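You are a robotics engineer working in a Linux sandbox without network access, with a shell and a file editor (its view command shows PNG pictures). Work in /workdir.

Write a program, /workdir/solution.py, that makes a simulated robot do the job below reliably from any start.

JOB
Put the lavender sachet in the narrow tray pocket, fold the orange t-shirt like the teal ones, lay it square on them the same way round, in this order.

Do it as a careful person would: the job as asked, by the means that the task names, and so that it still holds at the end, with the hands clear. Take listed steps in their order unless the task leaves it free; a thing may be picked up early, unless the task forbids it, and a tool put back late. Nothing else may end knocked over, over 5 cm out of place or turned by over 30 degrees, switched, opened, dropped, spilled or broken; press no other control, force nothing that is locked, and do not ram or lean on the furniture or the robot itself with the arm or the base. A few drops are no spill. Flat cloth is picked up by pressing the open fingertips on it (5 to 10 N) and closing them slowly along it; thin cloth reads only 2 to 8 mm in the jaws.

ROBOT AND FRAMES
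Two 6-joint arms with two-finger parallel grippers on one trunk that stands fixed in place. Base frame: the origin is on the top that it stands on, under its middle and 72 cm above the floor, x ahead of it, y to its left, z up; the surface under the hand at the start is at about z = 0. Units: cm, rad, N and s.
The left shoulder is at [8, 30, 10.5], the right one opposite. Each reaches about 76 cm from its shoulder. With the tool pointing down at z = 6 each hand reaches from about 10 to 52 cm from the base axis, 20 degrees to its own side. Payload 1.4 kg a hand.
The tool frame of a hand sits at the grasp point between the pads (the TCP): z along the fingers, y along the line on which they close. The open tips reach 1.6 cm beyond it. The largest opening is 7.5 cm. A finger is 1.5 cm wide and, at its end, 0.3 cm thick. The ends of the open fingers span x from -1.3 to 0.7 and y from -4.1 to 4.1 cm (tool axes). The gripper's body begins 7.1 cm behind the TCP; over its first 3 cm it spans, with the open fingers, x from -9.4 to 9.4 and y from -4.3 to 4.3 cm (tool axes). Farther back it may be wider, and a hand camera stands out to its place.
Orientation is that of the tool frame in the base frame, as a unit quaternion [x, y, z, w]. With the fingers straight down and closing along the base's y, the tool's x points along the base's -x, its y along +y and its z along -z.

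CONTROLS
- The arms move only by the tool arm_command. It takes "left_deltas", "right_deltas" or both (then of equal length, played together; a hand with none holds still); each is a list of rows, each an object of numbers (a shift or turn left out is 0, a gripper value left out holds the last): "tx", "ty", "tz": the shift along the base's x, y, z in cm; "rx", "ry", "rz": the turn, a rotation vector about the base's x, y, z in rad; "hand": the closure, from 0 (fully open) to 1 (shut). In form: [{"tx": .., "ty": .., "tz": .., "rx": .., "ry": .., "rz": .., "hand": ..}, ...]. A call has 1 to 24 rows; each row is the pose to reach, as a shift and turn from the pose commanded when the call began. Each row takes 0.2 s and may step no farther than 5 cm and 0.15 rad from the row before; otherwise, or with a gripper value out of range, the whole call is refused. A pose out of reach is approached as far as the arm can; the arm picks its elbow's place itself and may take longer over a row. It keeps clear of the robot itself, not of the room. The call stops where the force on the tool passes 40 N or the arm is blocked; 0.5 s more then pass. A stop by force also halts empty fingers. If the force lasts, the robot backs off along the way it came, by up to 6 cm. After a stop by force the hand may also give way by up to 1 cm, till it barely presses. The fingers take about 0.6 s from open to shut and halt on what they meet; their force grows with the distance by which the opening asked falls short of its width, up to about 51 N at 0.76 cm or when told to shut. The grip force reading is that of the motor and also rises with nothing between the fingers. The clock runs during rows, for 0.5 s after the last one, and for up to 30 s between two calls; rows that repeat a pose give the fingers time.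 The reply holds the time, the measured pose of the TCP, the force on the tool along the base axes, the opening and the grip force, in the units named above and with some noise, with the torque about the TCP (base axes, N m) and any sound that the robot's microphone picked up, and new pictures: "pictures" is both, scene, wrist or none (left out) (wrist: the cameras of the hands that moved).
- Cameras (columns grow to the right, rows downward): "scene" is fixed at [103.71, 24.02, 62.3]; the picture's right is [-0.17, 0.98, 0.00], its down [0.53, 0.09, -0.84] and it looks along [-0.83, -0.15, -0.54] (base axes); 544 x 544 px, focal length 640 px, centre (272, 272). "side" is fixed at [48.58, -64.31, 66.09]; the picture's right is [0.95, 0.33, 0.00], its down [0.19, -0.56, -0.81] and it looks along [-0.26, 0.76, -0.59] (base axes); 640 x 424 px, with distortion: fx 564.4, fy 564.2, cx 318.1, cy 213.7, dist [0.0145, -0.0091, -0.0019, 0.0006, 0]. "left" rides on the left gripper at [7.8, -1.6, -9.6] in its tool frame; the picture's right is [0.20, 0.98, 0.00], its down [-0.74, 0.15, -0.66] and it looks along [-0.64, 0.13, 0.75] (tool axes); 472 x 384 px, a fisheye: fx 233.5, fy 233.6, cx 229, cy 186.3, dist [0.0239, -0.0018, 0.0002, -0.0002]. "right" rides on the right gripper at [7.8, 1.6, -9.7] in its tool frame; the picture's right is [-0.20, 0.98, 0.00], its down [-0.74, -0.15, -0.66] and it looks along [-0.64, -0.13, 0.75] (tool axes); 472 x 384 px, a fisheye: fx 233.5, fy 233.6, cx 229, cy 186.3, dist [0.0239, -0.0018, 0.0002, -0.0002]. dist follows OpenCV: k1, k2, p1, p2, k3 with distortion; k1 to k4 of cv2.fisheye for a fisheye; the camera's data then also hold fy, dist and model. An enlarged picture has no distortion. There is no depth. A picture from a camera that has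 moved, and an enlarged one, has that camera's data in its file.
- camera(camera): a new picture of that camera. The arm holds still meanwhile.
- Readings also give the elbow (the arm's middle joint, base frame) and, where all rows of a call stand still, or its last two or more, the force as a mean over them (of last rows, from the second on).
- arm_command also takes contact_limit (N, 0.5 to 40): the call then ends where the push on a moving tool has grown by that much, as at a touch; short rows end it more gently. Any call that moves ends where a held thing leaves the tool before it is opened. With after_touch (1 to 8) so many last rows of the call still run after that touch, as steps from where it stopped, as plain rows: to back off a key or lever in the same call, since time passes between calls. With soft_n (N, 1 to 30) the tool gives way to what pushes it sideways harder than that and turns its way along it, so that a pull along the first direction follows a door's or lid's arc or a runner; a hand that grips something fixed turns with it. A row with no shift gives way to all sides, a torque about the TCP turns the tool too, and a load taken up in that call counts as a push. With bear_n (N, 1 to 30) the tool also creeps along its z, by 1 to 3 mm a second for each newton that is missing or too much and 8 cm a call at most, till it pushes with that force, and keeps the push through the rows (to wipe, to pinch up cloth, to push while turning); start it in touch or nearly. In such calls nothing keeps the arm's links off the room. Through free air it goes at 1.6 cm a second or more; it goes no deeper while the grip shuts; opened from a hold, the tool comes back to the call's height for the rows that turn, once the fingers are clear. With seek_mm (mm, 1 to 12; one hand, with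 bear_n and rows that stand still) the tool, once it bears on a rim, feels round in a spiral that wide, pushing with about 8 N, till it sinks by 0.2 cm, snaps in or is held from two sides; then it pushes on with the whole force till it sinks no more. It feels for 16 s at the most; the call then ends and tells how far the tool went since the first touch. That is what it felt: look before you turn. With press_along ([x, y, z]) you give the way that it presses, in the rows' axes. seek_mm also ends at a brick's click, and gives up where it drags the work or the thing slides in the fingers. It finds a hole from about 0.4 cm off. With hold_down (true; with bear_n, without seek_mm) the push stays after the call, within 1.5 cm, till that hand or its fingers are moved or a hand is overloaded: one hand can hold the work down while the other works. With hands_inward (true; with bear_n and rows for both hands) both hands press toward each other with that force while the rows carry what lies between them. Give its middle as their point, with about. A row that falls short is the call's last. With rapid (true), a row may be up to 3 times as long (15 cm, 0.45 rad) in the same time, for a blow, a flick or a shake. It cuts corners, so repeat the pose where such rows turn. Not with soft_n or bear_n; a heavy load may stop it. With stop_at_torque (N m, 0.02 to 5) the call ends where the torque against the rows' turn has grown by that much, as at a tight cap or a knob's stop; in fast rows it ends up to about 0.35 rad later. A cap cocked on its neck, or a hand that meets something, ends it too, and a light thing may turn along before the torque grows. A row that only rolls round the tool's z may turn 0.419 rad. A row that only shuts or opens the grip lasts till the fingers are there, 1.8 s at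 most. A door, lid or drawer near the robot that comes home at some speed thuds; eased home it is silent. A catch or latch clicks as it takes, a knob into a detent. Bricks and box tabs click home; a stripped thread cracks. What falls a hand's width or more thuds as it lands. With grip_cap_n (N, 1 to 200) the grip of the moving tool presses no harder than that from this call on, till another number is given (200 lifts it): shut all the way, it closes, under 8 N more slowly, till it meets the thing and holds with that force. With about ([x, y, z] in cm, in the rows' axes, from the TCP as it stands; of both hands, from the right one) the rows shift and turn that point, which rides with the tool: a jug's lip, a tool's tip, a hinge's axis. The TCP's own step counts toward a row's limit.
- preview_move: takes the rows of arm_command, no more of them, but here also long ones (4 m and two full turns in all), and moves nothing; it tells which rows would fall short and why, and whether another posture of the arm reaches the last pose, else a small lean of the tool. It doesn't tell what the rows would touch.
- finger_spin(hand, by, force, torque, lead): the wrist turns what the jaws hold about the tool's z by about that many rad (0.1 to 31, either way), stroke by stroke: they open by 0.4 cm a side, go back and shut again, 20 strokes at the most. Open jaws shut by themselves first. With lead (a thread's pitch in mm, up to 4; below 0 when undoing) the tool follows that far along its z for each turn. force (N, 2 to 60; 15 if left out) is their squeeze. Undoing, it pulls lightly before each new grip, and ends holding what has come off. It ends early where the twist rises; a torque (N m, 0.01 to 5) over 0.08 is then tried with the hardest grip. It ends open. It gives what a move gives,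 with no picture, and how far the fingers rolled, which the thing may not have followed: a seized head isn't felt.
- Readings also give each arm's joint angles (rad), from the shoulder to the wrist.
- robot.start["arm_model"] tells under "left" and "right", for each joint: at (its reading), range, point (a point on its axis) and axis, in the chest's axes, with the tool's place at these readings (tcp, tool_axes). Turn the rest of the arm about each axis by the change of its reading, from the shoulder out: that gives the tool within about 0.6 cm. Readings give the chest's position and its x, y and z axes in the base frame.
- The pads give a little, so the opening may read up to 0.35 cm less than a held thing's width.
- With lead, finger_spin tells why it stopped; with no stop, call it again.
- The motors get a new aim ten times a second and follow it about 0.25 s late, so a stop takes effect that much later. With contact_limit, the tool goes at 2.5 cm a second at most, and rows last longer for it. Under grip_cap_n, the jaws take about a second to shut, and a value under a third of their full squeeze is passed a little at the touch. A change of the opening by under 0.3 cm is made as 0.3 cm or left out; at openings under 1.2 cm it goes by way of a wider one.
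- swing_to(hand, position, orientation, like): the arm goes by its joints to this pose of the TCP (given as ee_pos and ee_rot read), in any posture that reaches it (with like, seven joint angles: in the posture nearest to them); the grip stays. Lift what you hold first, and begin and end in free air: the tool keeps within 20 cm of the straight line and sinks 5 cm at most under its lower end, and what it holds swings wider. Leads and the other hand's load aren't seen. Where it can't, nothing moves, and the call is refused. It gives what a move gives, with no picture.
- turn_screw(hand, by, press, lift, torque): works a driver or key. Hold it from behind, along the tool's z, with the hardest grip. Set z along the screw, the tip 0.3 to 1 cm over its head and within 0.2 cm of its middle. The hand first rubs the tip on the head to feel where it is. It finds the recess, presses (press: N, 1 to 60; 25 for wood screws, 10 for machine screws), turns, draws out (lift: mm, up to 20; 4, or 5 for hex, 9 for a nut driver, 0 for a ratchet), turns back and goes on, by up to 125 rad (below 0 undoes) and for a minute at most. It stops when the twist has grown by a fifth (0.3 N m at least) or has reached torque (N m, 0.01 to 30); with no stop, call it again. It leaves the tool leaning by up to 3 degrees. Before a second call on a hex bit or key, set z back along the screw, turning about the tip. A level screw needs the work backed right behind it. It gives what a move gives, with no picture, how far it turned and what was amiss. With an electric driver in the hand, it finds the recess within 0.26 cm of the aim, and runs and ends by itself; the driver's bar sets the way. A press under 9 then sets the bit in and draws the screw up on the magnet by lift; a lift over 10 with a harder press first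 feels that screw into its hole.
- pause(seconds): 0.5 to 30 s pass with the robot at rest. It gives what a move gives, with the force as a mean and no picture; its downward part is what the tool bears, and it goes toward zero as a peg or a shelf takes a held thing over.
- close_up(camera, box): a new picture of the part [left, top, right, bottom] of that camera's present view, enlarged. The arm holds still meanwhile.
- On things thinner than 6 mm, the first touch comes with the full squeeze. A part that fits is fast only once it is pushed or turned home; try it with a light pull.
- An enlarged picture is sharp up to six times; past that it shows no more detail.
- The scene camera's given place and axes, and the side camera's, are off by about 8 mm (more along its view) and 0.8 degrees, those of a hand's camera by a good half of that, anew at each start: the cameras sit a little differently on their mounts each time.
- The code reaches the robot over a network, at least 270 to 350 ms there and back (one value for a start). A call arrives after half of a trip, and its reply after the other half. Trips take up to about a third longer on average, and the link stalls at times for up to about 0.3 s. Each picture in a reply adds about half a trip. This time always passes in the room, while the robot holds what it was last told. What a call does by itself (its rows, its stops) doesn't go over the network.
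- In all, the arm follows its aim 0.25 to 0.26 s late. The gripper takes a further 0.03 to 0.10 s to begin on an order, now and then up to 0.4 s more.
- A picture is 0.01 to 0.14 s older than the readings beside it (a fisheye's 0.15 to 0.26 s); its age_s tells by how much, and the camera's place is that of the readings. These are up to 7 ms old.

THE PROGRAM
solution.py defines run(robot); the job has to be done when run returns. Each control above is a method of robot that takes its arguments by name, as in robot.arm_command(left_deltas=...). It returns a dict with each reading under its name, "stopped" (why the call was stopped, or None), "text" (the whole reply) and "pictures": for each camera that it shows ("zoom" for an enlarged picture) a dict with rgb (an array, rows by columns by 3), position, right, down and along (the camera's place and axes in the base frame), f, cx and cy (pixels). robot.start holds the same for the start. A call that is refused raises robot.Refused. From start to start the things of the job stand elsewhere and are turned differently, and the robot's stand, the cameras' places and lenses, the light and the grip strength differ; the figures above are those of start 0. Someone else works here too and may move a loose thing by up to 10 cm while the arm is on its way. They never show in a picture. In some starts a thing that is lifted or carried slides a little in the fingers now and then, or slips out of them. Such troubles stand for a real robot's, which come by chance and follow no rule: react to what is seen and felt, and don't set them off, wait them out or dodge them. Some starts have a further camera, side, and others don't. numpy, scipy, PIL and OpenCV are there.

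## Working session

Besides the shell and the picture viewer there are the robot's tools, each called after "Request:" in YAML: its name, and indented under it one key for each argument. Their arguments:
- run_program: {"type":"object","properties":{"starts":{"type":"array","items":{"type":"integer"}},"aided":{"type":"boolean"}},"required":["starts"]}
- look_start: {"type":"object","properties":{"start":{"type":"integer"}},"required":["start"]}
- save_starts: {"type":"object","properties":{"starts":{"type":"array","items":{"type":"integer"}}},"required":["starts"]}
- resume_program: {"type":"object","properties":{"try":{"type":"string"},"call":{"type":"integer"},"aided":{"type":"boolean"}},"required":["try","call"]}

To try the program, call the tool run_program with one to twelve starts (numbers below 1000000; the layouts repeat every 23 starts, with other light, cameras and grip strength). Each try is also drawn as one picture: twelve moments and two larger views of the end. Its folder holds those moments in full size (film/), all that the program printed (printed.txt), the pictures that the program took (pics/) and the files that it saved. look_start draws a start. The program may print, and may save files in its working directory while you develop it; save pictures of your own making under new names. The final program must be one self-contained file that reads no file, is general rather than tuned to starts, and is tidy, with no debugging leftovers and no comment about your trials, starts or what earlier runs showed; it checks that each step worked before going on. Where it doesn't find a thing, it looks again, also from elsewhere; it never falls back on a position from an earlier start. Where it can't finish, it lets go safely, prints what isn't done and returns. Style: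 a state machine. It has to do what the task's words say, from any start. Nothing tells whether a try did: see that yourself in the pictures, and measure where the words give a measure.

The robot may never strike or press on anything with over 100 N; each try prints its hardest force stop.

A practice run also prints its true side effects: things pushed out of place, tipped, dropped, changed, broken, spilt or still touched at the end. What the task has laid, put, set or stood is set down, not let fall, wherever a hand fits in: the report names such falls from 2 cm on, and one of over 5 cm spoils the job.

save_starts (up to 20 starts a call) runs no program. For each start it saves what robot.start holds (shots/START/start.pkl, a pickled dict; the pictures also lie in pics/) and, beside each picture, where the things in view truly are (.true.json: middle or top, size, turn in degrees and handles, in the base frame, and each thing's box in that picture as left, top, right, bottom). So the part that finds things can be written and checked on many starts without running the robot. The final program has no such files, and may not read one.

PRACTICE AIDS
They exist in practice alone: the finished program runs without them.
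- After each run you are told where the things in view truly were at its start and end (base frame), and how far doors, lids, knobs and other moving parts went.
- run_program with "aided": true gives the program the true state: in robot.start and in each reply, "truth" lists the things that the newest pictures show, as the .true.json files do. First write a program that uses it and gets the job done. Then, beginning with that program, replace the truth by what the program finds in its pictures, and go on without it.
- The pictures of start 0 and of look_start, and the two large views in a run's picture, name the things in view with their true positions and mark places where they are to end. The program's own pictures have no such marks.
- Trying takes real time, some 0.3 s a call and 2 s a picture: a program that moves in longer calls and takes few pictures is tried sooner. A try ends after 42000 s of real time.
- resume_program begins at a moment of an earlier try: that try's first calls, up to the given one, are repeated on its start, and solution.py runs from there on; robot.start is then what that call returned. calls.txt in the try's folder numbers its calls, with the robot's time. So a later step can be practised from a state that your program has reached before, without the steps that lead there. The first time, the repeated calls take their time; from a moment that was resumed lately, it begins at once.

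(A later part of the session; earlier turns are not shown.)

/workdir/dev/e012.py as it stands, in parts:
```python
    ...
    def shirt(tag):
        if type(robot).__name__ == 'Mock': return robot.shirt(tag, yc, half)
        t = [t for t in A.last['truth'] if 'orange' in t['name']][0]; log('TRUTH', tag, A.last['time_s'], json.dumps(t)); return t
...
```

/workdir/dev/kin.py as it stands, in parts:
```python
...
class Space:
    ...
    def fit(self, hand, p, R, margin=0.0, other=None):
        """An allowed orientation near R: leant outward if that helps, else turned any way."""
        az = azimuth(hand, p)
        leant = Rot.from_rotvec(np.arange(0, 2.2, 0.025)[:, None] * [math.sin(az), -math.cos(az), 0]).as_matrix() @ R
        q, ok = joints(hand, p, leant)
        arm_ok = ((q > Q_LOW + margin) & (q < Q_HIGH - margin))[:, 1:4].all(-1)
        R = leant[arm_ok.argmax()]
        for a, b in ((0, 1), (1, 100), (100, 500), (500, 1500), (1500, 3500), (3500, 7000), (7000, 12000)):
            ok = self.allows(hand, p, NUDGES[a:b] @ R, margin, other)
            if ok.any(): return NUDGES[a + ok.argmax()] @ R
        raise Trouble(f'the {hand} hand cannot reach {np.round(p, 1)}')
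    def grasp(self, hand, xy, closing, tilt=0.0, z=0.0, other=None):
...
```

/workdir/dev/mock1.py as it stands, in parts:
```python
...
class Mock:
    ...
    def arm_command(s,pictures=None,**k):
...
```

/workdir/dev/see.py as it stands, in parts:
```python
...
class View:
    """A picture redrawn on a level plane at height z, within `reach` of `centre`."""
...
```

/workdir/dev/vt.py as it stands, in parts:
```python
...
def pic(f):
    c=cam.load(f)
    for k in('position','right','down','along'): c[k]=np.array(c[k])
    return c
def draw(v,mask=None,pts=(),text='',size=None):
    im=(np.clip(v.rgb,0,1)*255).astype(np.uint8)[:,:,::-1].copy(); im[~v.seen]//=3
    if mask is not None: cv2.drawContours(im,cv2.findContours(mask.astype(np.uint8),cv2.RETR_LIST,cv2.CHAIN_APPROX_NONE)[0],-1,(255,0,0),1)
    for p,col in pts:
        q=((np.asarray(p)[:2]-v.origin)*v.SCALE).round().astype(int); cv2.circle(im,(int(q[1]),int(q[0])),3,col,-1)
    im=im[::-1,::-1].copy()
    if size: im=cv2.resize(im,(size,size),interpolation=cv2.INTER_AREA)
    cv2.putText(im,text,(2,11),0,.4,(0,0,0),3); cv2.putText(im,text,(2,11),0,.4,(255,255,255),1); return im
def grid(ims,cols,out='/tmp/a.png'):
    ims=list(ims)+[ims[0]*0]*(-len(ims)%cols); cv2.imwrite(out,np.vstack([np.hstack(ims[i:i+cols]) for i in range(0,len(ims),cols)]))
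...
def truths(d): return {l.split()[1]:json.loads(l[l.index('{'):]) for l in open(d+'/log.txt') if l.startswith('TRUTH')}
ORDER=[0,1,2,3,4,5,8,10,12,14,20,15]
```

```bash
cd /workdir; cat > /tmp/t8.py <<'E'
exec(open('/workdir/dev/vt.py').read())
ims=[]
def one(run,n,k,tag,z,reach):
    d=f'/workdir/runs/{run}_start{n}'; T=truths(d)[tag]; c=pic(f'{d}/pics/{k:03d}_zoom.png'); View.SCALE=int(240/reach)
    v=View(c,T['centre'],reach,z=z); im=draw(v,None,[(p,(0,255,0)) for p in T['own_corners']]+[(T['neck'],(255,0,0))]+[(p,(0,0,255)) for p in T['corners']],f'{run} {n} {tag} grid 5')
    for i in range(0,im.shape[0],5*View.SCALE): im[i,::3]=0; im[::3,i]=0
    ims.append(cv2.resize(im,(480,480))); print(run,n,tag,T)
one('010',3,25,'flat',.3,30);one('013',15,27,'flat',.3,30);one('013',3,28,'flat',.3,30);one('013',8,32,'flat',.3,30)
one('013',5,65,'half',1.5,20);one('013',15,64,'half',1.5,20);one('013',5,73,'end',6,20);one('013',14,65,'end',6,20)
grid(ims,4)
E
python3 /tmp/t8.py
```

```text
010 3 flat {'name': 'orange t-shirt', 'centre': [36.8, -5.8, 0.7], 'corners': [[14.5, 10.2, 0.7], [14.1, -20.9, 0.9], [50.9, -23.7, 1.2], [51.2, 11.4, 1.8]], 'top_z': 5.1, 'own_corners': [[14.1, -20.9, 0.9], [14.5, 10.2, 0.7], [45.5, 9.9, 1.0], [48.0, -20.9, 0.1]], 'lies_open': 0.9, 'neck': [56.6, -5.4, 0.2]}
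013 15 flat {'name': 'orange t-shirt', 'centre': [34.9, 3.9, 0.7], 'corners': [[13.7, 18.2, 1.1], [14.1, -12.3, 1.0], [48.4, -12.9, 2.7], [48.4, 22.5, 1.4]], 'top_z': 2.9, 'own_corners': [[14.1, -12.3, 1.0], [14.3, 18.6, 0.2], [44.4, 17.9, 0.1], [44.5, -12.7, 0.1]], 'lies_open': 0.85, 'neck': [53.8, 5.6, 0.2]}
013 3 flat {'name': 'orange t-shirt', 'centre': [35.9, -4.6, 0.6], 'corners': [[14.4, -19.8, 1.7], [50.6, -21.8, 0.8], [50.9, 12.3, 1.6], [14.6, 9.2, 1.1]], 'top_z': 2.9, 'own_corners': [[14.7, -19.0, 0.9], [15.2, 8.8, 0.4], [44.7, 9.2, 0.1], [46.4, -20.0, 0.1]], 'lies_open': 0.87, 'neck': [53.7, -3.3, 0.2]}
013 8 flat {'name': 'orange t-shirt', 'centre': [35.8, -4.6, 0.6], 'corners': [[15.0, 9.0, 1.1], [14.4, -19.6, 1.2], [50.3, -22.5, 1.5], [50.5, 12.4, 1.7]], 'top_z': 3.6, 'own_corners': [[14.4, -19.3, 0.2], [15.6, 8.9, 0.2], [43.2, 13.0, 1.4], [46.6, -19.6, 0.1]], 'lies_open': 0.86, 'neck': [54.8, -4.0, 0.2]}
013 5 half {'name': 'orange t-shirt', 'centre': [23.6, -9.0, 1.3], 'corners': [[9.4, -3.8, 1.3], [11.8, -17.4, 0.4], [32.6, -19.7, 1.1], [33.8, 1.4, 1.2]], 'top_z': 4.0, 'own_corners': [[18.1, -19.4, 0.8], [19.2, -4.7, 1.1], [23.3, -7.5, 0.5], [21.3, -11.5, 0.5]], 'lies_open': 0.32, 'neck': [10.5, -8.7, 0.2]}
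013 15 half {'name': 'orange t-shirt', 'centre': [22.0, 4.3, 1.3], 'corners': [[7.9, 7.9, 0.9], [12.1, -5.4, 1.9], [32.2, -5.8, 1.3], [29.9, 15.9, 1.5]], 'top_z': 4.2, 'own_corners': [[15.7, -0.7, 1.1], [15.5, 9.0, 0.9], [20.6, 8.5, 0.5], [22.6, -0.3, 0.5]], 'lies_open': 0.32, 'neck': [9.9, 2.9, 0.2]}
013 5 end {'name': 'orange t-shirt', 'centre': [33.1, 26.3, 5.8], 'corners': [[22.9, 37.4, 3.5], [23.8, 14.2, 3.1], [42.5, 15.9, 6.1], [42.4, 36.6, 6.3]], 'top_z': 8.8, 'own_corners': [[27.2, 14.1, 3.2], [28.2, 33.5, 6.2], [27.3, 28.0, 5.3], [27.8, 23.9, 5.2]], 'lies_open': 0.34, 'neck': [21.2, 26.5, 3.3]}
013 14 end {'name': 'orange t-shirt', 'centre': [27.9, 35.9, 5.5], 'corners': [[17.9, 48.4, 2.7], [17.7, 23.1, 4.7], [37.1, 24.1, 7.0], [36.1, 48.7, 4.9]], 'top_z': 8.8, 'own_corners': [[22.0, 30.0, 5.6], [24.9, 50.7, 0.2], [19.8, 42.0, 4.8], [25.6, 31.7, 5.3]], 'lies_open': 0.39, 'neck': [16.1, 34.5, 2.4]}
```

View /tmp/a.png

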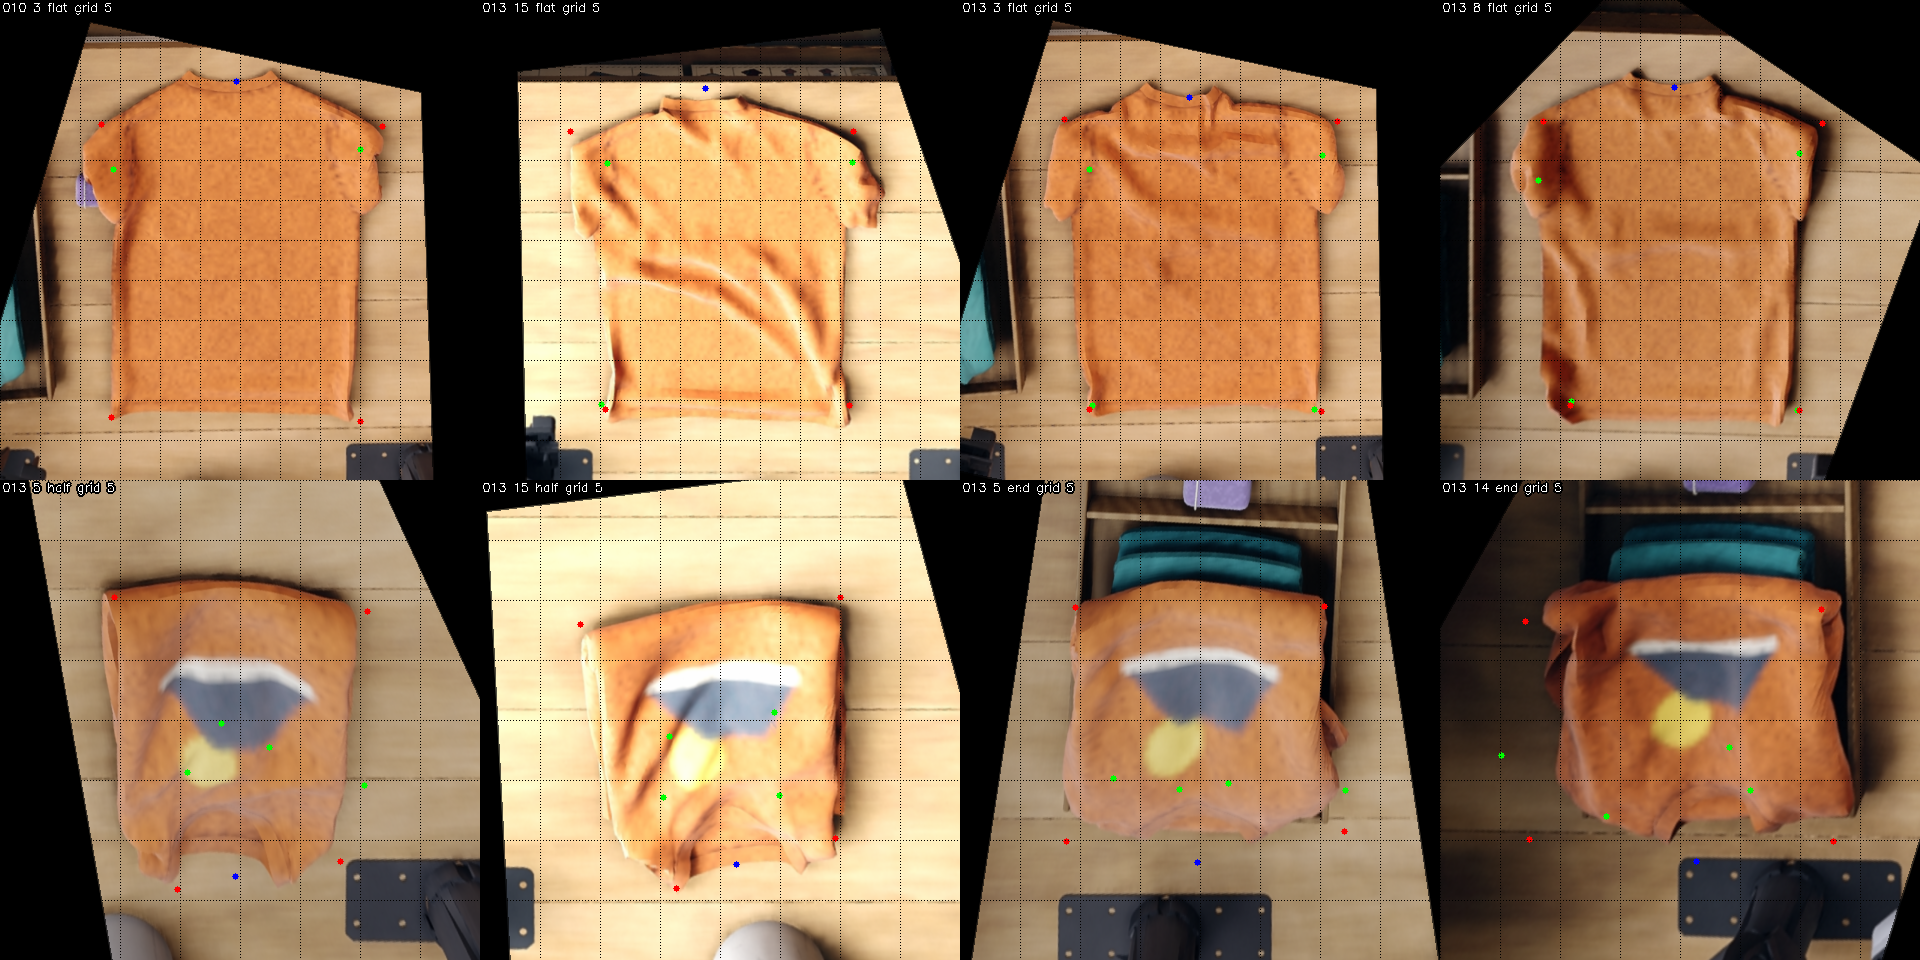

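```bash
cd /workdir && mkdir -p src && cat > src/a_kin.py <<'E'
"""Puts the sachet in the tray's pocket, then spreads, folds and stacks the t-shirt.

Lengths are in cm, angles in rad, and the position of a hand is that of its fingertips.
"""
import math
from collections import Counter, namedtuple

import cv2
import numpy as np
from scipy import ndimage
from scipy.optimize import least_squares
from scipy.spatial.transform import Rotation


class Trouble(Exception):
    """A step did not go as planned."""


class Slipped(Trouble):
    """What a hand held has left its fingers."""


# ---------------------------------------------------------------- geometry

HANDS = ('left', 'right')
SIDE = {'left': 1.0, 'right': -1.0}
OTHER = {'left': 'right', 'right': 'left'}
DOWN = np.diag([-1.0, 1.0, -1.0])
UP = np.array([0.0, 0.0, 1.0])


def wrap(a):
    return (a + math.pi) % (2 * math.pi) - math.pi


def norm(v):
    return np.linalg.norm(v, axis=-1)


def unit(v):
    return np.asarray(v, float) / (norm(v) + 1e-9)


def angle(v):
    return math.atan2(v[1], v[0])


def heading(a):
    return np.array([math.cos(a), math.sin(a)])


def left_of(v):
    return np.array([-v[1], v[0]])


def at(xy, z):
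    return np.array([xy[0], xy[1], z], float)


def turn(vector):
    return Rotation.from_rotvec(vector).as_matrix()


def turn_between(start, end):
    return Rotation.from_matrix(end @ start.T).as_rotvec()


def lean(R, toward, by):
    """R with the fingers swung toward a level direction."""
    return turn([by * toward[1], -by * toward[0], 0.0]) @ R


def tool(yaw):
    """Fingers straight down, the camera looking along `yaw` and the jaws closing across it."""
    return turn([0, 0, yaw]) @ DOWN


class Frame:
    """Level axes: s runs along `along`, t to its left."""

    def __init__(self, origin, along):
        self.origin, self.along = np.asarray(origin, float), unit(along)
        self.across = left_of(self.along)

    def point(self, s, t=0.0):
        return self.origin + s * self.along + t * self.across

    def s(self, xy):
        return (xy - self.origin) @ self.along

    def t(self, xy):
        return (xy - self.origin) @ self.across

    def covers(self, xy, size, margin=0.0):
        return (abs(self.s(xy)) < size[0] / 2 + margin) & (abs(self.t(xy)) < size[1] / 2 + margin)


# ---------------------------------------------------------------- reach and clearance

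BASE = {'left': np.array([6.0, 30.0]), 'right': np.array([6.0, -30.0])}
UPPER, FORE, BEND, WRIST, TOOL_Z, TOOL_X, TIP = 26.4, 25.22, 0.2402, 7.4, 18.23, 4.41, 1.6
Q_LOW = np.array([-2.4, -1.45, 0.3, -1.49, -1.45, -2.0])
Q_HIGH = np.array([2.4, 2.0, 2.8, 1.49, 1.45, 2.0])

# Spheres that cover the left arm: link, place in the link's axes, radius. The last two are its camera.
SPHERES = np.array([
    (0, 0, 0, -8.5, 4.6), (0, 2.5, 0, 0.6, 4.7), (0, 7.9, 0, -4.1, 1.9),
    (1, 0, 0, 3.1, 5.1), (1, 0.6, 0, 8.7, 3.7), (1, 0, 0, 15, 3.6), (1, 0, 0, 20, 3.4), (1, 0, 0, 26.4, 4.3),
    (2, -4, 0, 5, 3.3), (2, -3, 0, 10, 3.3), (2, -2, 0, 15, 2.8), (2, -1, 0, 20, 2.6),
    (2, 0, 3, 25.2, 3), (2, 0, -3, 25.2, 3),
    (3, -4, 0, 2.5, 2.8), (3, -4.7, 0, 7.4, 2.8), (3, -8.5, 0, 7.6, 3), (4, 0, 0, 0.5, 3), (4, 0, 0, 4.2, 2.8),
    (5, 0, 2.6, -1.4, 0.7), (5, 0, -2.6, -1.4, 0.7), (5, -2.4, 3, -4.6, 1.4), (5, -2.4, -3, -4.6, 1.4),
    (5, -7.6, 2.9, -9.8, 2.1), (5, -7.6, -2.9, -9.8, 2.1), (5, -1.2, 3.3, -9.4, 2), (5, -1.2, -3.3, -9.4, 2),
    (5, 3.7, -1.1, -14.3, 1.3), (5, 7.7, -1.7, -12, 1.8)])
LINK, RADIUS = SPHERES[:, 0].astype(int), SPHERES[:, 4]
WHOLE_ARM, SHOULDER, GRIPPER, GRIPPER_BODY = slice(None), slice(0, 6), slice(-10, None), slice(-6, None)


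def small_turns():
    """Rotations of growing size, finely spaced at first."""
    fine, coarse = (np.mgrid[-n:n + 1, -n:n + 1, -n:n + 1].reshape(3, -1).T * step for n, step in ((7, 0.035), (14, 0.11)))
    vectors = np.vstack([fine, coarse[norm(coarse) > 0.25]])
    return turn(vectors[np.argsort(norm(vectors), kind='stable')[:12000]])


NUDGES = small_turns()


def azimuth(hand, p):
    return angle(np.asarray(p[:2]) - BASE[hand])


def joints(hand, p, R):
    """Joint angles for fingertip poses of any leading shape; zero where the wrist is over the base."""
    wrist = p - TOOL_Z * R[..., 2] - TOOL_X * R[..., 0]
    offset, z = wrist[..., :2] - BASE[hand], R[..., 2]
    yaw, radius = np.arctan2(offset[..., 1], offset[..., 0]), norm(offset)
    c, s = np.cos(yaw), np.sin(yaw)
    side = np.arcsin(np.clip(c * z[..., 1] - s * z[..., 0], -1, 1))
    pitch = (np.arctan2(c * z[..., 0] + s * z[..., 1], z[..., 2]) + 1) % (2 * math.pi) - 1
    r, h = radius - WRIST * np.sin(pitch) - 2.0, wrist[..., 2] - WRIST * np.cos(pitch) - 10.5
    elbow = np.arccos(np.clip((r * r + h * h - UPPER ** 2 - FORE ** 2) / (2 * UPPER * FORE), -1, 1))
    shoulder = np.arctan2(r, h) - np.arctan2(FORE * np.sin(elbow), UPPER + FORE * np.cos(elbow))
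    unrolled = np.stack([np.cos(pitch) * c, np.cos(pitch) * s, -np.sin(pitch)], -1)
    roll = np.arctan2(-(unrolled * R[..., 1]).sum(-1), (unrolled * R[..., 0]).sum(-1))
    return np.stack([yaw, shoulder, elbow, pitch - shoulder - elbow - BEND, side, roll], -1) * (radius > 3.0)[..., None]


def spheres(hand, p, R):
    """Centres of the spheres that cover an arm."""
    q = joints(hand, p, R)
    c, s, o = np.cos(q[..., 0]), np.sin(q[..., 0]), np.zeros_like(q[..., 0])
    out, left, up = np.stack([c, s, o], -1), np.stack([-s, c, o], -1), np.stack([o, o, o + 1], -1)

    def pitched(a):
        cos, sin = np.cos(a)[..., None], np.sin(a)[..., None]
        return np.stack([cos * out - sin * up, left, sin * out + cos * up], -1)

    axes = [pitched(a) for a in (o, q[..., 1], q[..., 1:3].sum(-1), q[..., 1:4].sum(-1) + BEND)]
    axes += [np.stack([axes[3][..., 0], np.cross(R[..., 2], axes[3][..., 0]), R[..., 2]], -1), R + 0 * axes[0]]
    origins = [at(BASE[hand], 10.5) + 0 * out]
    for step in (2 * out, UPPER * axes[1][..., 2], FORE * axes[2][..., 2], WRIST * axes[3][..., 2]):
        origins.append(origins[-1] + step)
    origins.append(p + 0 * out)
    local = SPHERES[:, 1:4].copy()
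    local[-2:, 1] *= SIDE[hand]
    return np.stack(origins, -2)[..., LINK, :] + (np.stack(axes, -3)[..., LINK, :, :] @ local[..., None])[..., 0]


def gap(a, b, part_a=WHOLE_ARM, part_b=WHOLE_ARM):
    """Least distance between two sets of spheres."""
    a, b = a[..., part_a, :], b[..., part_b, :]
    squared = (a * a).sum(-1)[..., :, None] + (b * b).sum(-1)[..., None, :] - 2 * a @ np.swapaxes(b, -1, -2)
    return (np.sqrt(np.maximum(squared, 0)) - RADIUS[part_a, None] - RADIUS[part_b]).min((-1, -2))


def attitudes(inward, tilt=0.0, dip=0.0, turned=(-1, 1), firm=1.0):
    """Orientations that close about along `inward`, each with a cost.

    The hand leans across its jaws by about `tilt`, and along them by about `dip`, which lowers the outer finger.
    `turned` lists the sides (+1: left of `inward`) to which its camera may look.
    """
    swerves = [0, -0.12, 0.12, -0.25, 0.25, -0.45, 0.45, -0.7, 0.7, -1.0, 1.0]
    dips = dip + np.arange(-1.0, 0.7, 0.2) if dip else [0.0]
    swerve, side, t, d = (v.ravel() for v in np.meshgrid(swerves, turned, np.arange(-0.8, 0.81, 0.1), dips))
    yaw = angle(inward) + swerve + side * math.pi / 2
    R = Rotation.from_euler('ZXY', np.c_[yaw, -side * d, -t]).as_matrix() @ DOWN
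    cost = firm * abs(swerve) + 0.8 * abs(t - tilt) + 1.5 * np.maximum(-t, 0) * (dip == 0) + 1.5 * abs(d - dip)
    return R, cost


class Space:
    """Tells which hand poses are within reach and clear of the robot, the table and what stands on it."""

    def __init__(self):
        self.blocks = []

    def height(self, xy):
        z = np.zeros(xy.shape[:-1])
        for frame, size in self.blocks:
            z = np.maximum(z, size[2] * frame.covers(xy, size, 1.5))
        return z

    def allows(self, hand, p, R, margin=0.0, other=None):
        q = joints(hand, p, R)
        ok = ((q > Q_LOW + margin) & (q < Q_HIGH - margin)).all(-1)
        if ok.any():
            c = spheres(hand, np.broadcast_to(p, R.shape[:-1])[ok], R[ok])
            body, pole = c[:, GRIPPER_BODY], np.where(c[..., 2] - RADIUS < 10, 6.0, 3.5)
            clear = gap(c, c, GRIPPER, SHOULDER) > 1.3 + 15 * margin
            clear &= (norm(c[..., :2]) - RADIUS > pole).all(-1)
            clear &= (body[..., 2] - RADIUS[GRIPPER_BODY] > self.height(body[..., :2]) + 0.3).all(-1)
            if other is not None:
                clear &= gap(c, other[ok] if other.ndim == 3 else other) > 1.2 + 15 * margin
            ok[ok] = clear
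        return ok

    def fit(self, hand, p, R, margin=0.0, other=None):
        """An allowed orientation near R: leant outward if that helps, else turned any way."""
        leant = turn(np.arange(0, 2.2, 0.025)[:, None] * at(-left_of(heading(azimuth(hand, p))), 0)) @ R
        q = joints(hand, p, leant)
        R = leant[((q > Q_LOW + margin) & (q < Q_HIGH - margin))[:, 1:4].all(-1).argmax()]
        for nudges in np.split(NUDGES, [1, 100, 500, 1500, 3500, 7000]):
            ok = self.allows(hand, p, nudges @ R, margin, other)
            if ok.any():
                return nudges[ok.argmax()] @ R
        raise Trouble(f'the {hand} hand cannot reach {np.round(p, 1)}')

    def choose(self, wishes, other=None):
        """The cheapest orientations that suit one or both hands. wishes: hand -> (positions, orientations, costs)."""
        options = {}
        for hand, (positions, R, cost) in wishes.items():
            cost = cost + 0.05 * abs(joints(hand, positions[0], R)[:, 5])
            for p in positions:
                ok = self.allows(hand, p, R, 0.03, other)
                R, cost = R[ok], cost[ok]
                if not len(R):
                    raise Trouble(f'the {hand} hand cannot work at {np.round(p, 1)}')
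            order = np.argsort(cost)
            order = np.r_[order[:50], order[50::1 + len(order) // 60]]
            options[hand] = R[order], cost[order], spheres(hand, positions[0], R[order])
        if len(options) == 1:
            return {hand: R[0] for hand, (R, _, _) in options.items()}
        (R_left, cost_left, left), (R_right, cost_right, right) = options['left'], options['right']
        room = gap(left[:, None], right[None])
        total = np.where(room > 1.8, cost_left[:, None] + cost_right + 0.15 * np.maximum(3.5 - room, 0), np.inf)
        i, j = np.unravel_index(total.argmin(), total.shape)
        if np.isinf(total[i, j]):
            raise Trouble("the hands are in each other's way")
        return {'left': R_left[i], 'right': R_right[j]}
E
cat > src/b_arms.py <<'E'


# ---------------------------------------------------------------- motion

# One hand's goal in a step: what is None stays as it is, and the step takes at least `rows` rows.
To = namedtuple('To', 'p R jaws rows', defaults=(None, None, None, 1))
WIDE_OPEN = 7.5


class Arms:
    """Moves the fingertips along straight lines, turning the hands where they must to stay clear."""

    def __init__(self, robot):
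        self.robot, self.reading, self.space = robot, dict(robot.start), Space()
        self.aim = {hand: self.pose(hand) for hand in HANDS}
        self.jaws = {hand: self.width(hand) for hand in HANDS}

    def pose(self, hand):
        R = Rotation.from_quat(self.reading[hand + '_ee_rot']).as_matrix()
        return np.array(self.reading[hand + '_ee_pos'], float) + TIP * R[:, 2], R

    def width(self, hand):
        return self.reading[hand + '_grip_width']

    def choose(self, wishes):
        resting = [spheres(hand, *self.aim[hand]) for hand in HANDS if hand not in wishes]
        return self.space.choose(wishes, *resting)

    def move(self, *steps, stride=4.7, look=None, **options):
        """Plays steps, each a dict of hand -> To; with `look`, it comes to rest and takes those pictures."""
        rows = self.plan(steps, stride)
        if look:
            rows = {hand: poses + poses[-1:] * 2 for hand, poses in rows.items()}
        count = max(map(len, rows.values()))
        for i in range(0, count, 24):
            if look and i + 24 >= count:
                options['pictures'] = look
            self.send({hand: poses[i:i + 24] for hand, poses in rows.items()}, options)

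    def plan(self, steps, stride):
        hands = [hand for hand in HANDS if any(hand in step for step in steps)]
        rows = {hand: [(*self.aim[hand], self.jaws[hand])] for hand in hands}
        for step in steps:
            start = {hand: To(*rows[hand][-1]) for hand in hands}
            goal = {hand: To(*(a if b is None else b for a, b in zip(start[hand], step.get(hand, To())))) for hand in hands}
            ends = {hand: (np.array([goal[hand].p], float), np.array([goal[hand].R])) for hand in hands}
            self.make_feasible(ends, 0.02)
            shift = {hand: ends[hand][0][0] - start[hand].p for hand in hands}
            spin = {hand: turn_between(start[hand].R, ends[hand][1][0]) for hand in hands}
            n = math.ceil(max(max(goal[hand].rows, norm(shift[hand]) / stride, norm(spin[hand]) / 0.14) for hand in hands))
            f = np.arange(1, n + 1)[:, None] / n
            line = {hand: (start[hand].p + f * shift[hand], turn(f * spin[hand]) @ start[hand].R) for hand in hands}
            self.make_feasible(line, 0.0)
            for hand in hands:
                rows[hand] += zip(*line[hand], start[hand].jaws + f[:, 0] * (goal[hand].jaws - start[hand].jaws))
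        return self.subdivided(rows)

    def make_feasible(self, poses, margin):
        """Turns the hands in rows of poses as far as needed; the arm that reaches less far gives way."""
        order = sorted(poses, key=lambda hand: -norm(poses[hand][0][-1, :2] - BASE[hand]))
        second = OTHER[order[0]]
        other = spheres(second, *poses.get(second, self.aim[second]))
        if second in poses:
            other[:, SHOULDER.stop - 1:, 2] = 1000.0
        for hand in order:
            ps, Rs = poses[hand]
            for i in np.nonzero(~self.space.allows(hand, ps, Rs, margin, other))[0]:
                Rs[i] = self.space.fit(hand, ps[i], Rs[i], margin, other[i] if other.ndim == 3 else other)
            other = spheres(hand, ps, Rs)

    @staticmethod
    def subdivided(rows):
        """Splits rows that turn farther than the robot accepts."""
        out = {hand: [] for hand in rows}
        for i in range(1, max(map(len, rows.values()))):
            spin = {hand: turn_between(poses[i - 1][1], poses[i][1]) for hand, poses in rows.items()}
            n = max(1, *(math.ceil(norm(v) / 0.148) for v in spin.values()))
            for hand, poses in rows.items():
                (p0, R0, jaws0), (p1, _, jaws1) = poses[i - 1:i + 1]
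                for f in np.arange(1, n + 1) / n:
                    out[hand].append((p0 + f * (p1 - p0), turn(f * spin[hand]) @ R0, jaws0 + f * (jaws1 - jaws0)))
        return out

    def send(self, rows, options):
        deltas = {}
        for hand, poses in rows.items():
            p0, R0 = self.aim[hand]
            values = [(*(p - p0 - TIP * (R - R0)[:, 2]), *turn_between(R0, R), np.clip(1 - jaws / WIDE_OPEN, 0, 1))
                      for p, R, jaws in poses]
            deltas[hand + '_deltas'] = [dict(zip(('tx', 'ty', 'tz', 'rx', 'ry', 'rz', 'hand'), map(float, v))) for v in values]
        try:
            reply = self.robot.arm_command(**deltas, **options)
            fault = reply['stopped'] or ('a hand fell short' if 'out of reach' in reply['text'] else None)
        except self.robot.Refused as refusal:
            reply, fault = self.robot.pause(seconds=0.5), str(refusal)
        self.reading.update(reply)
        for hand, poses in rows.items():
            if fault:
                self.aim[hand] = self.pose(hand)
                self.jaws[hand] = self.width(hand) if self.width(hand) > 1.2 and self.jaws[hand] > 0 else 0.0
            else:
                self.aim[hand], self.jaws[hand] = poses[-1][:2], poses[-1][2]
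        if fault:
            raise (Slipped if 'left the tool' in fault else Trouble)(fault)
E
grep -h -o "\['.*" runs/013_start*/log.txt | cut -c1-260 | sed 's/[0-9.]\+/N/g' | sort | uniq -c | sort -rn | head -20; grep -h -A3 TROUBLE runs/013_start*/log.txt | cut -c1-200; grep -h -B2 -A12 CRASH runs/013_start*/log.txt | cut -c1-200 | tail -20
```

```text
      6 ['right']
      1 ['left']
TROUBLE fell short
--
TROUBLE fell short
--
TROUBLE fell short
--
TROUBLE the right hand cannot reach [ 12.9 -21.8  10. ]
--
TROUBLE fell short
--
TROUBLE fell short
--
TROUBLE fell short
--
TROUBLE fell short
pinch right [ 43.  -10.4] closing 179 got 179 z [ 0.01  0.53 -0.85]
[115.2 real 12] n12 gap6.4 l cmd[37.3  3.7  7. ] at[37.3  3.8  7.7] Fz2.0 w4.83 r cmd[ 43.  -10.4   7. ] at[ 43.1 -10.7   7.2] Fz-2.3 w4.81 
CRASH Traceback (most recent call last):
  File "solution.py", line 216, in run
    try: job(robot)
         ~~~^^^^^^^
  File "solution.py", line 340, in job
    mid, R = pinch({h: (e + SIDE[h] * (g + (0.8 if half == 'collar' else -0.6)) * a, n[h]) for h in HANDS}, opening=bite + 0.8, bite=bite, tilt=0.5)
             ~~~~~^^^^^^^^^^^^^^^^^^^^^^^^^^^^^^^^^^^^^^^^^^^^^^^^^^^^^^^^^^^^^^^^^^^^^^^^^^^^^^^^^^^^^^^^^^^^^^^^^^^^^^^^^^^^^^^^^^^^^^^^^^^^^^^^^^
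  File "solution.py", line 264, in pinch
    try: A.move(*[{h: to(at(mid[h], z), R[h], j, n) for h in hands} for z, j, n in keys], pictures=pictures)
         ~~~~~~^^^^^^^^^^^^^^^^^^^^^^^^^^^^^^^^^^^^^^^^^^^^^^^^^^^^^^^^^^^^^^^^^^^^^^^^^^^^^^^^^^^^^^^^^^^^^
  File "solution.py", line 212, in move
    if self.send({h: rows[h][i:i + 24] for h in rows}, **options, **more):
       ~~~~~~~~~^^^^^^^^^^^^^^^^^^^^^^^^^^^^^^^^^^^^^^^^^^^^^^^^^^^^^^^^^
```

```bash
cd /workdir && for n in 0 1 2 3 4 5 8 10 12 14 20 15; do echo "== $n"; grep -v TRUTH runs/013_start$n/log.txt | grep -B4 -A1 -E "EMPTY|TROUBLE" | cut -c1-190; done | head -120
```

```text
== 0
sleeve right tip 5.3 edge 8.6
pinch right [ 33.2 -14.3] closing 112 got 112 z [ 0.  0. -1.]
[97.2 real 5] n5 gap20.8 r cmd[ 33.2 -14.3   7. ] at[ 32.8 -14.7   7. ] Fz-2.9 w3.45 
[101.3 real 9] n13 gap20.7 r cmd[ 33.2 -14.3  -0.9] at[ 33.5 -14.2   0. ] Fz5.9 w0.0 
EMPTY ['right']
[105.4 real 53] n16 gap20.8 r cmd[ 33.2 -14.3  -0.9] at[ 33.5 -14.2  -0. ] Fz5.0 w0.0 
== 1
[168.4 real 9] n9 gap5.9 l cmd[16.   7.5  7. ] at[16.   7.4  7.3] Fz2.0 w4.25 r cmd[16.8 -7.1  7. ] at[16.9 -7.2  7.5] Fz3.5 w4.34 
[170.3 real 18] n13 gap5.8 l cmd[16.   7.5 -0.9] at[16.   7.5  1.4] Fz2.6 w4.25 r cmd[16.8 -7.1 -0.9] at[16.9 -6.8  1. ] Fz3.3 w4.34 ["left hand out of reach, approached as far as the arm ca
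pinch stop fell short
[171.8 real 32] n3 gap5.8 l cmd[16.   7.5 -0.8] at[16.   7.5  1.2] Fz1.7 w0.15 r cmd[16.8 -7.1 -0.8] at[17.1 -6.8  0.9] Fz2.8 w0.5 ["left hand out of reach, approached as far as the arm can:
TROUBLE fell short
== 2
sleeve right tip 17.1 edge 19.5
pinch right [ 41.9 -32.5] closing 90 got 90 z [ 0.  0. -1.]
[116.3 real 6] n5 gap31.1 r cmd[ 41.9 -32.5   7. ] at[ 41.2 -32.7   7.1] Fz-2.2 w3.48 
[120.5 real 115] n13 gap31.3 r cmd[ 41.9 -32.5  -0.9] at[ 42.1 -32.3   0.1] Fz5.5 w0.0 
EMPTY ['right']
[124.6 real 196] n16 gap31.4 r cmd[ 41.9 -32.5  -0.9] at[ 42.2 -32.2   0.2] Fz6.3 w0.13 
--
pinch right [ 52.4 -21.8] closing 157 got 157 z [ 0.21  0.49 -0.85]
[148.2 real 11] n10 gap7.6 l cmd[52.4 -6.6  7. ] at[52.  -6.6  7.5] Fz-2.3 w4.91 r cmd[ 52.4 -21.8   7. ] at[ 52.3 -22.2   7.2] Fz-0.9 w4.91 
[153.4 real 147] n13 gap7.4 l cmd[52.4 -6.6 -0.9] at[52.8 -7.6  1.3] Fz3.1 w0.36 r cmd[ 52.4 -21.8  -0.9] at[ 53.2 -21.6   0.3] Fz4.4 w0.34 
[158.1 real 133] n17 gap7.3 l cmd[16.1 -6.6  3. ] at[16.2 -6.9  3.8] Fz1.9 w0.36 r cmd[ 16.1 -21.8   3. ] at[ 16.3 -21.8   3.4] Fz3.1 w0.34 
TROUBLE the right hand cannot reach [ 12.9 -21.8  10. ]
== 3
[131.1 real 10] n8 gap4.1 l cmd[15.4  2.2  7. ] at[15.5  2.5  7.4] Fz2.5 w4.28 r cmd[ 16.  -12.4   7. ] at[ 16.2 -12.7   7.2] Fz2.0 w4.35 
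[133.5 real 44] n13 gap4.1 l cmd[15.4  2.2 -0.9] at[15.4  2.1  0.9] Fz7.8 w4.25 r cmd[ 16.  -12.4  -0.9] at[ 16.2 -12.5   1.8] Fz3.7 w4.05 ["right hand out of reach, approached as far as the
pinch stop fell short
[135.2 real 65] n3 gap4.1 l cmd[15.4  2.2 -0.8] at[15.3  1.8  0.9] Fz11.4 w0.03 r cmd[ 16.  -12.4  -0.8] at[ 16.2 -12.4   1.7] Fz3.0 w0.37 ["right hand out of reach, approached as far as the
TROUBLE fell short
== 4
pinch left [45.   7.4] closing -135 got 45 z [ 0.33 -0.33 -0.89]
pinch right [51.6 -8.5] closing 180 got 180 z [ 0.    0.46 -0.89]
[80.8 real 9] n12 gap6.7 l cmd[45.   7.4  7. ] at[44.7  7.9  7.1] Fz-1.7 w3.42 r cmd[51.6 -8.5  7. ] at[51.7 -8.9  7.2] Fz-4.2 w3.39 
[86.0 real 77] n13 gap6.7 l cmd[45.   7.4 -0.9] at[45.7  6.9  0.3] Fz3.8 w0.38 r cmd[51.6 -8.5 -0.9] at[52.3 -8.7  0.6] Fz-0.1 w0.0 
EMPTY ['right']
[90.0 real 95] n16 gap6.7 r cmd[51.6 -8.5 -0.9] at[52.7 -8.4  0.6] Fz1.3 w0.0 
--
sleeve right tip 7.6 edge 10.9
pinch right [37.6 -9.7] closing 136 got 136 z [ 0.  0. -1.]
[121.7 real 7] n6 gap15.8 r cmd[37.6 -9.7  7. ] at[37.6 -9.9  7.2] Fz-2.8 w3.46 
[125.4 real 33] n13 gap15.9 r cmd[37.6 -9.7 -0.9] at[37.9 -9.5  0. ] Fz5.4 w0.0 
EMPTY ['right']
[129.4 real 39] n16 gap16.1 r cmd[37.6 -9.7 -0.9] at[37.9 -9.6  0. ] Fz4.3 w0.0 
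--
pinch left [30.  11.5] closing -111 got 69 z [ 0.49 -0.19 -0.85]
pinch right [40.9  0.9] closing -157 got -157 z [-0.21  0.49 -0.85]
[161.7 real 12] n15 gap6.4 l cmd[30.  11.5  7. ] at[30.  11.4  7.3] Fz2.2 w4.64 r cmd[40.9  0.9  7. ] at[41.   0.5  7.3] Fz-2.9 w4.83 
[166.6 real 96] n13 gap6.4 l cmd[30.  11.5 -0.9] at[30.9 10.5  0.2] Fz4.6 w0.26 r cmd[40.9  0.9 -0.9] at[42.1  1.2  0.6] Fz4.9 w0.0 
EMPTY ['right']
[170.7 real 106] n16 gap6.4 r cmd[40.9  0.9 -0.9] at[42.   1.5  0.7] Fz4.4 w0.0 
[174.0 real 75] n17 gap3.9 l cmd[  4.7 -14.6   3. ] at[14.3 -4.5 12.1] Fz-3.2 w0.26 r cmd[ 15.6 -25.2   3. ] at[ 23.7 -17.1  12. ] Fz1.9 w0.0 ["left hand out of reach, approached as far as t
TROUBLE fell short
== 5
== 8
[163.1 real 7] n8 gap4.1 l cmd[15.7  2.1  8. ] at[15.7  2.2  8.2] Fz3.1 w5.44 r cmd[ 16.1 -12.5   8. ] at[ 16.2 -12.6   8.4] Fz2.7 w5.41 
[165.1 real 22] n12 gap4.1 l cmd[15.7  2.1 -0.9] at[15.8  1.6  1.7] Fz5.0 w5.44 r cmd[ 16.1 -12.5  -0.9] at[ 16.2 -12.1   2. ] Fz3.3 w5.41 ["right hand out of reach, approached as far as the
pinch stop fell short
[167.1 real 70] n3 gap4.1 l cmd[15.7  2.1 -0.8] at[16.1  0.9  1.6] Fz6.1 w0.9 r cmd[ 16.1 -12.5  -0.8] at[ 16.3 -11.9   1.9] Fz2.2 w0.7 ["right hand out of reach, approached as far as the ar
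TROUBLE fell short
== 10
== 12
sleeve left tip 15.5 edge 18.8
pinch left [36.3 24. ] closing -83 got 97 z [ 0.  0. -1.]
[112.9 real 6] n4 gap35.4 l cmd[36.3 24.   7. ] at[35.7 24.3  7. ] Fz-3.6 w3.64 
[116.8 real 72] n13 gap35.3 l cmd[36.3 24.  -0.9] at[36.4 24.6 -0.1] Fz4.7 w0.0 
EMPTY ['left']
[120.8 real 91] n16 gap35.4 l cmd[36.3 24.  -0.9] at[36.4 24.7 -0.1] Fz5.9 w0.0 
--
hem corner right 14.7
pinch right [20.2 -9.8] closing 97 got 97 z [ 0.  0. -1.]
[164.1 real 5] n4 gap22.4 r cmd[20.2 -9.8  7. ] at[20.4 -9.9  7.3] Fz1.8 w3.09 
[168.7 real 83] n13 gap22.7 r cmd[20.2 -9.8 -0.9] at[20.1 -8.9  0.3] Fz9.2 w0.0 
EMPTY ['right']
[172.7 real 79] n16 gap23.0 r cmd[20.2 -9.8 -0.9] at[20.3 -8.6  0.3] Fz8.5 w0.0 
--
[182.1 real 9] n9 gap5.5 l cmd[14.7 10.8  7. ] at[14.7 10.8  7.2] Fz1.4 w4.29 r cmd[16.4 -3.7  7. ] at[16.8 -3.7  7.3] Fz2.5 w4.39 
[184.4 real 25] n13 gap5.5 l cmd[14.7 10.8 -0.9] at[14.6 10.7  1.7] Fz2.2 w4.29 r cmd[16.4 -3.7 -0.9] at[16.7 -3.6  1.4] Fz1.7 w4.11 ["left hand out of reach, approached as far as the arm ca
pinch stop fell short
[185.9 real 42] n3 gap5.4 l cmd[14.7 10.8 -0.8] at[14.6 10.8  1.5] Fz0.8 w0.0 r cmd[16.4 -3.7 -0.8] at[16.8 -3.1  1.2] Fz4.7 w0.34 ["left hand out of reach, approached as far as the arm can:
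TROUBLE fell short
== 14
== 20
[165.1 real 9] n9 gap4.8 l cmd[16.1 12.   7. ] at[16.1 11.9  7.3] Fz1.9 w4.4 r cmd[16.6 -2.6  7. ] at[16.7 -2.8  7.5] Fz2.5 w4.17 
[166.9 real 13] n13 gap4.8 l cmd[16.1 12.  -0.9] at[16.1 11.8  1.7] Fz2.8 w4.4 r cmd[16.6 -2.6 -0.9] at[16.6 -2.6  1.5] Fz3.2 w4.17 ["left hand out of reach, approached as far as the arm can
pinch stop fell short
[168.5 real 35] n3 gap4.8 l cmd[16.1 12.  -0.8] at[16.2 11.8  1.6] Fz1.2 w0.2 r cmd[16.6 -2.6 -0.8] at[16.6 -2.5  0.6] Fz1.4 w0.39 ["left hand out of reach, approached as far as the arm can:
TROUBLE fell short
== 15
[179.9 real 8] n9 gap5.3 l cmd[14.8 10.2  8. ] at[14.8 10.1  8.4] Fz3.2 w5.43 r cmd[15.8 -4.3  8. ] at[16.  -4.2  8.3] Fz3.4 w5.41 
[181.7 real 17] n12 gap5.3 l cmd[14.8 10.2 -0.9] at[14.8  9.8  1.8] Fz2.4 w5.43 r cmd[15.8 -4.3 -0.9] at[15.9 -4.1  1.3] Fz3.7 w5.41 ["left hand out of reach, approached as far as the arm ca
pinch stop fell short
[184.0 real 59] n3 gap5.2 l cmd[14.8 10.2 -0.8] at[14.9  9.8  1.7] Fz0.3 w0.53 r cmd[15.8 -4.3 -0.8] at[15.9 -3.5  1.1] Fz4.7 w0.67 ["left hand out of reach, approached as far as the arm can
TROUBLE fell short
```

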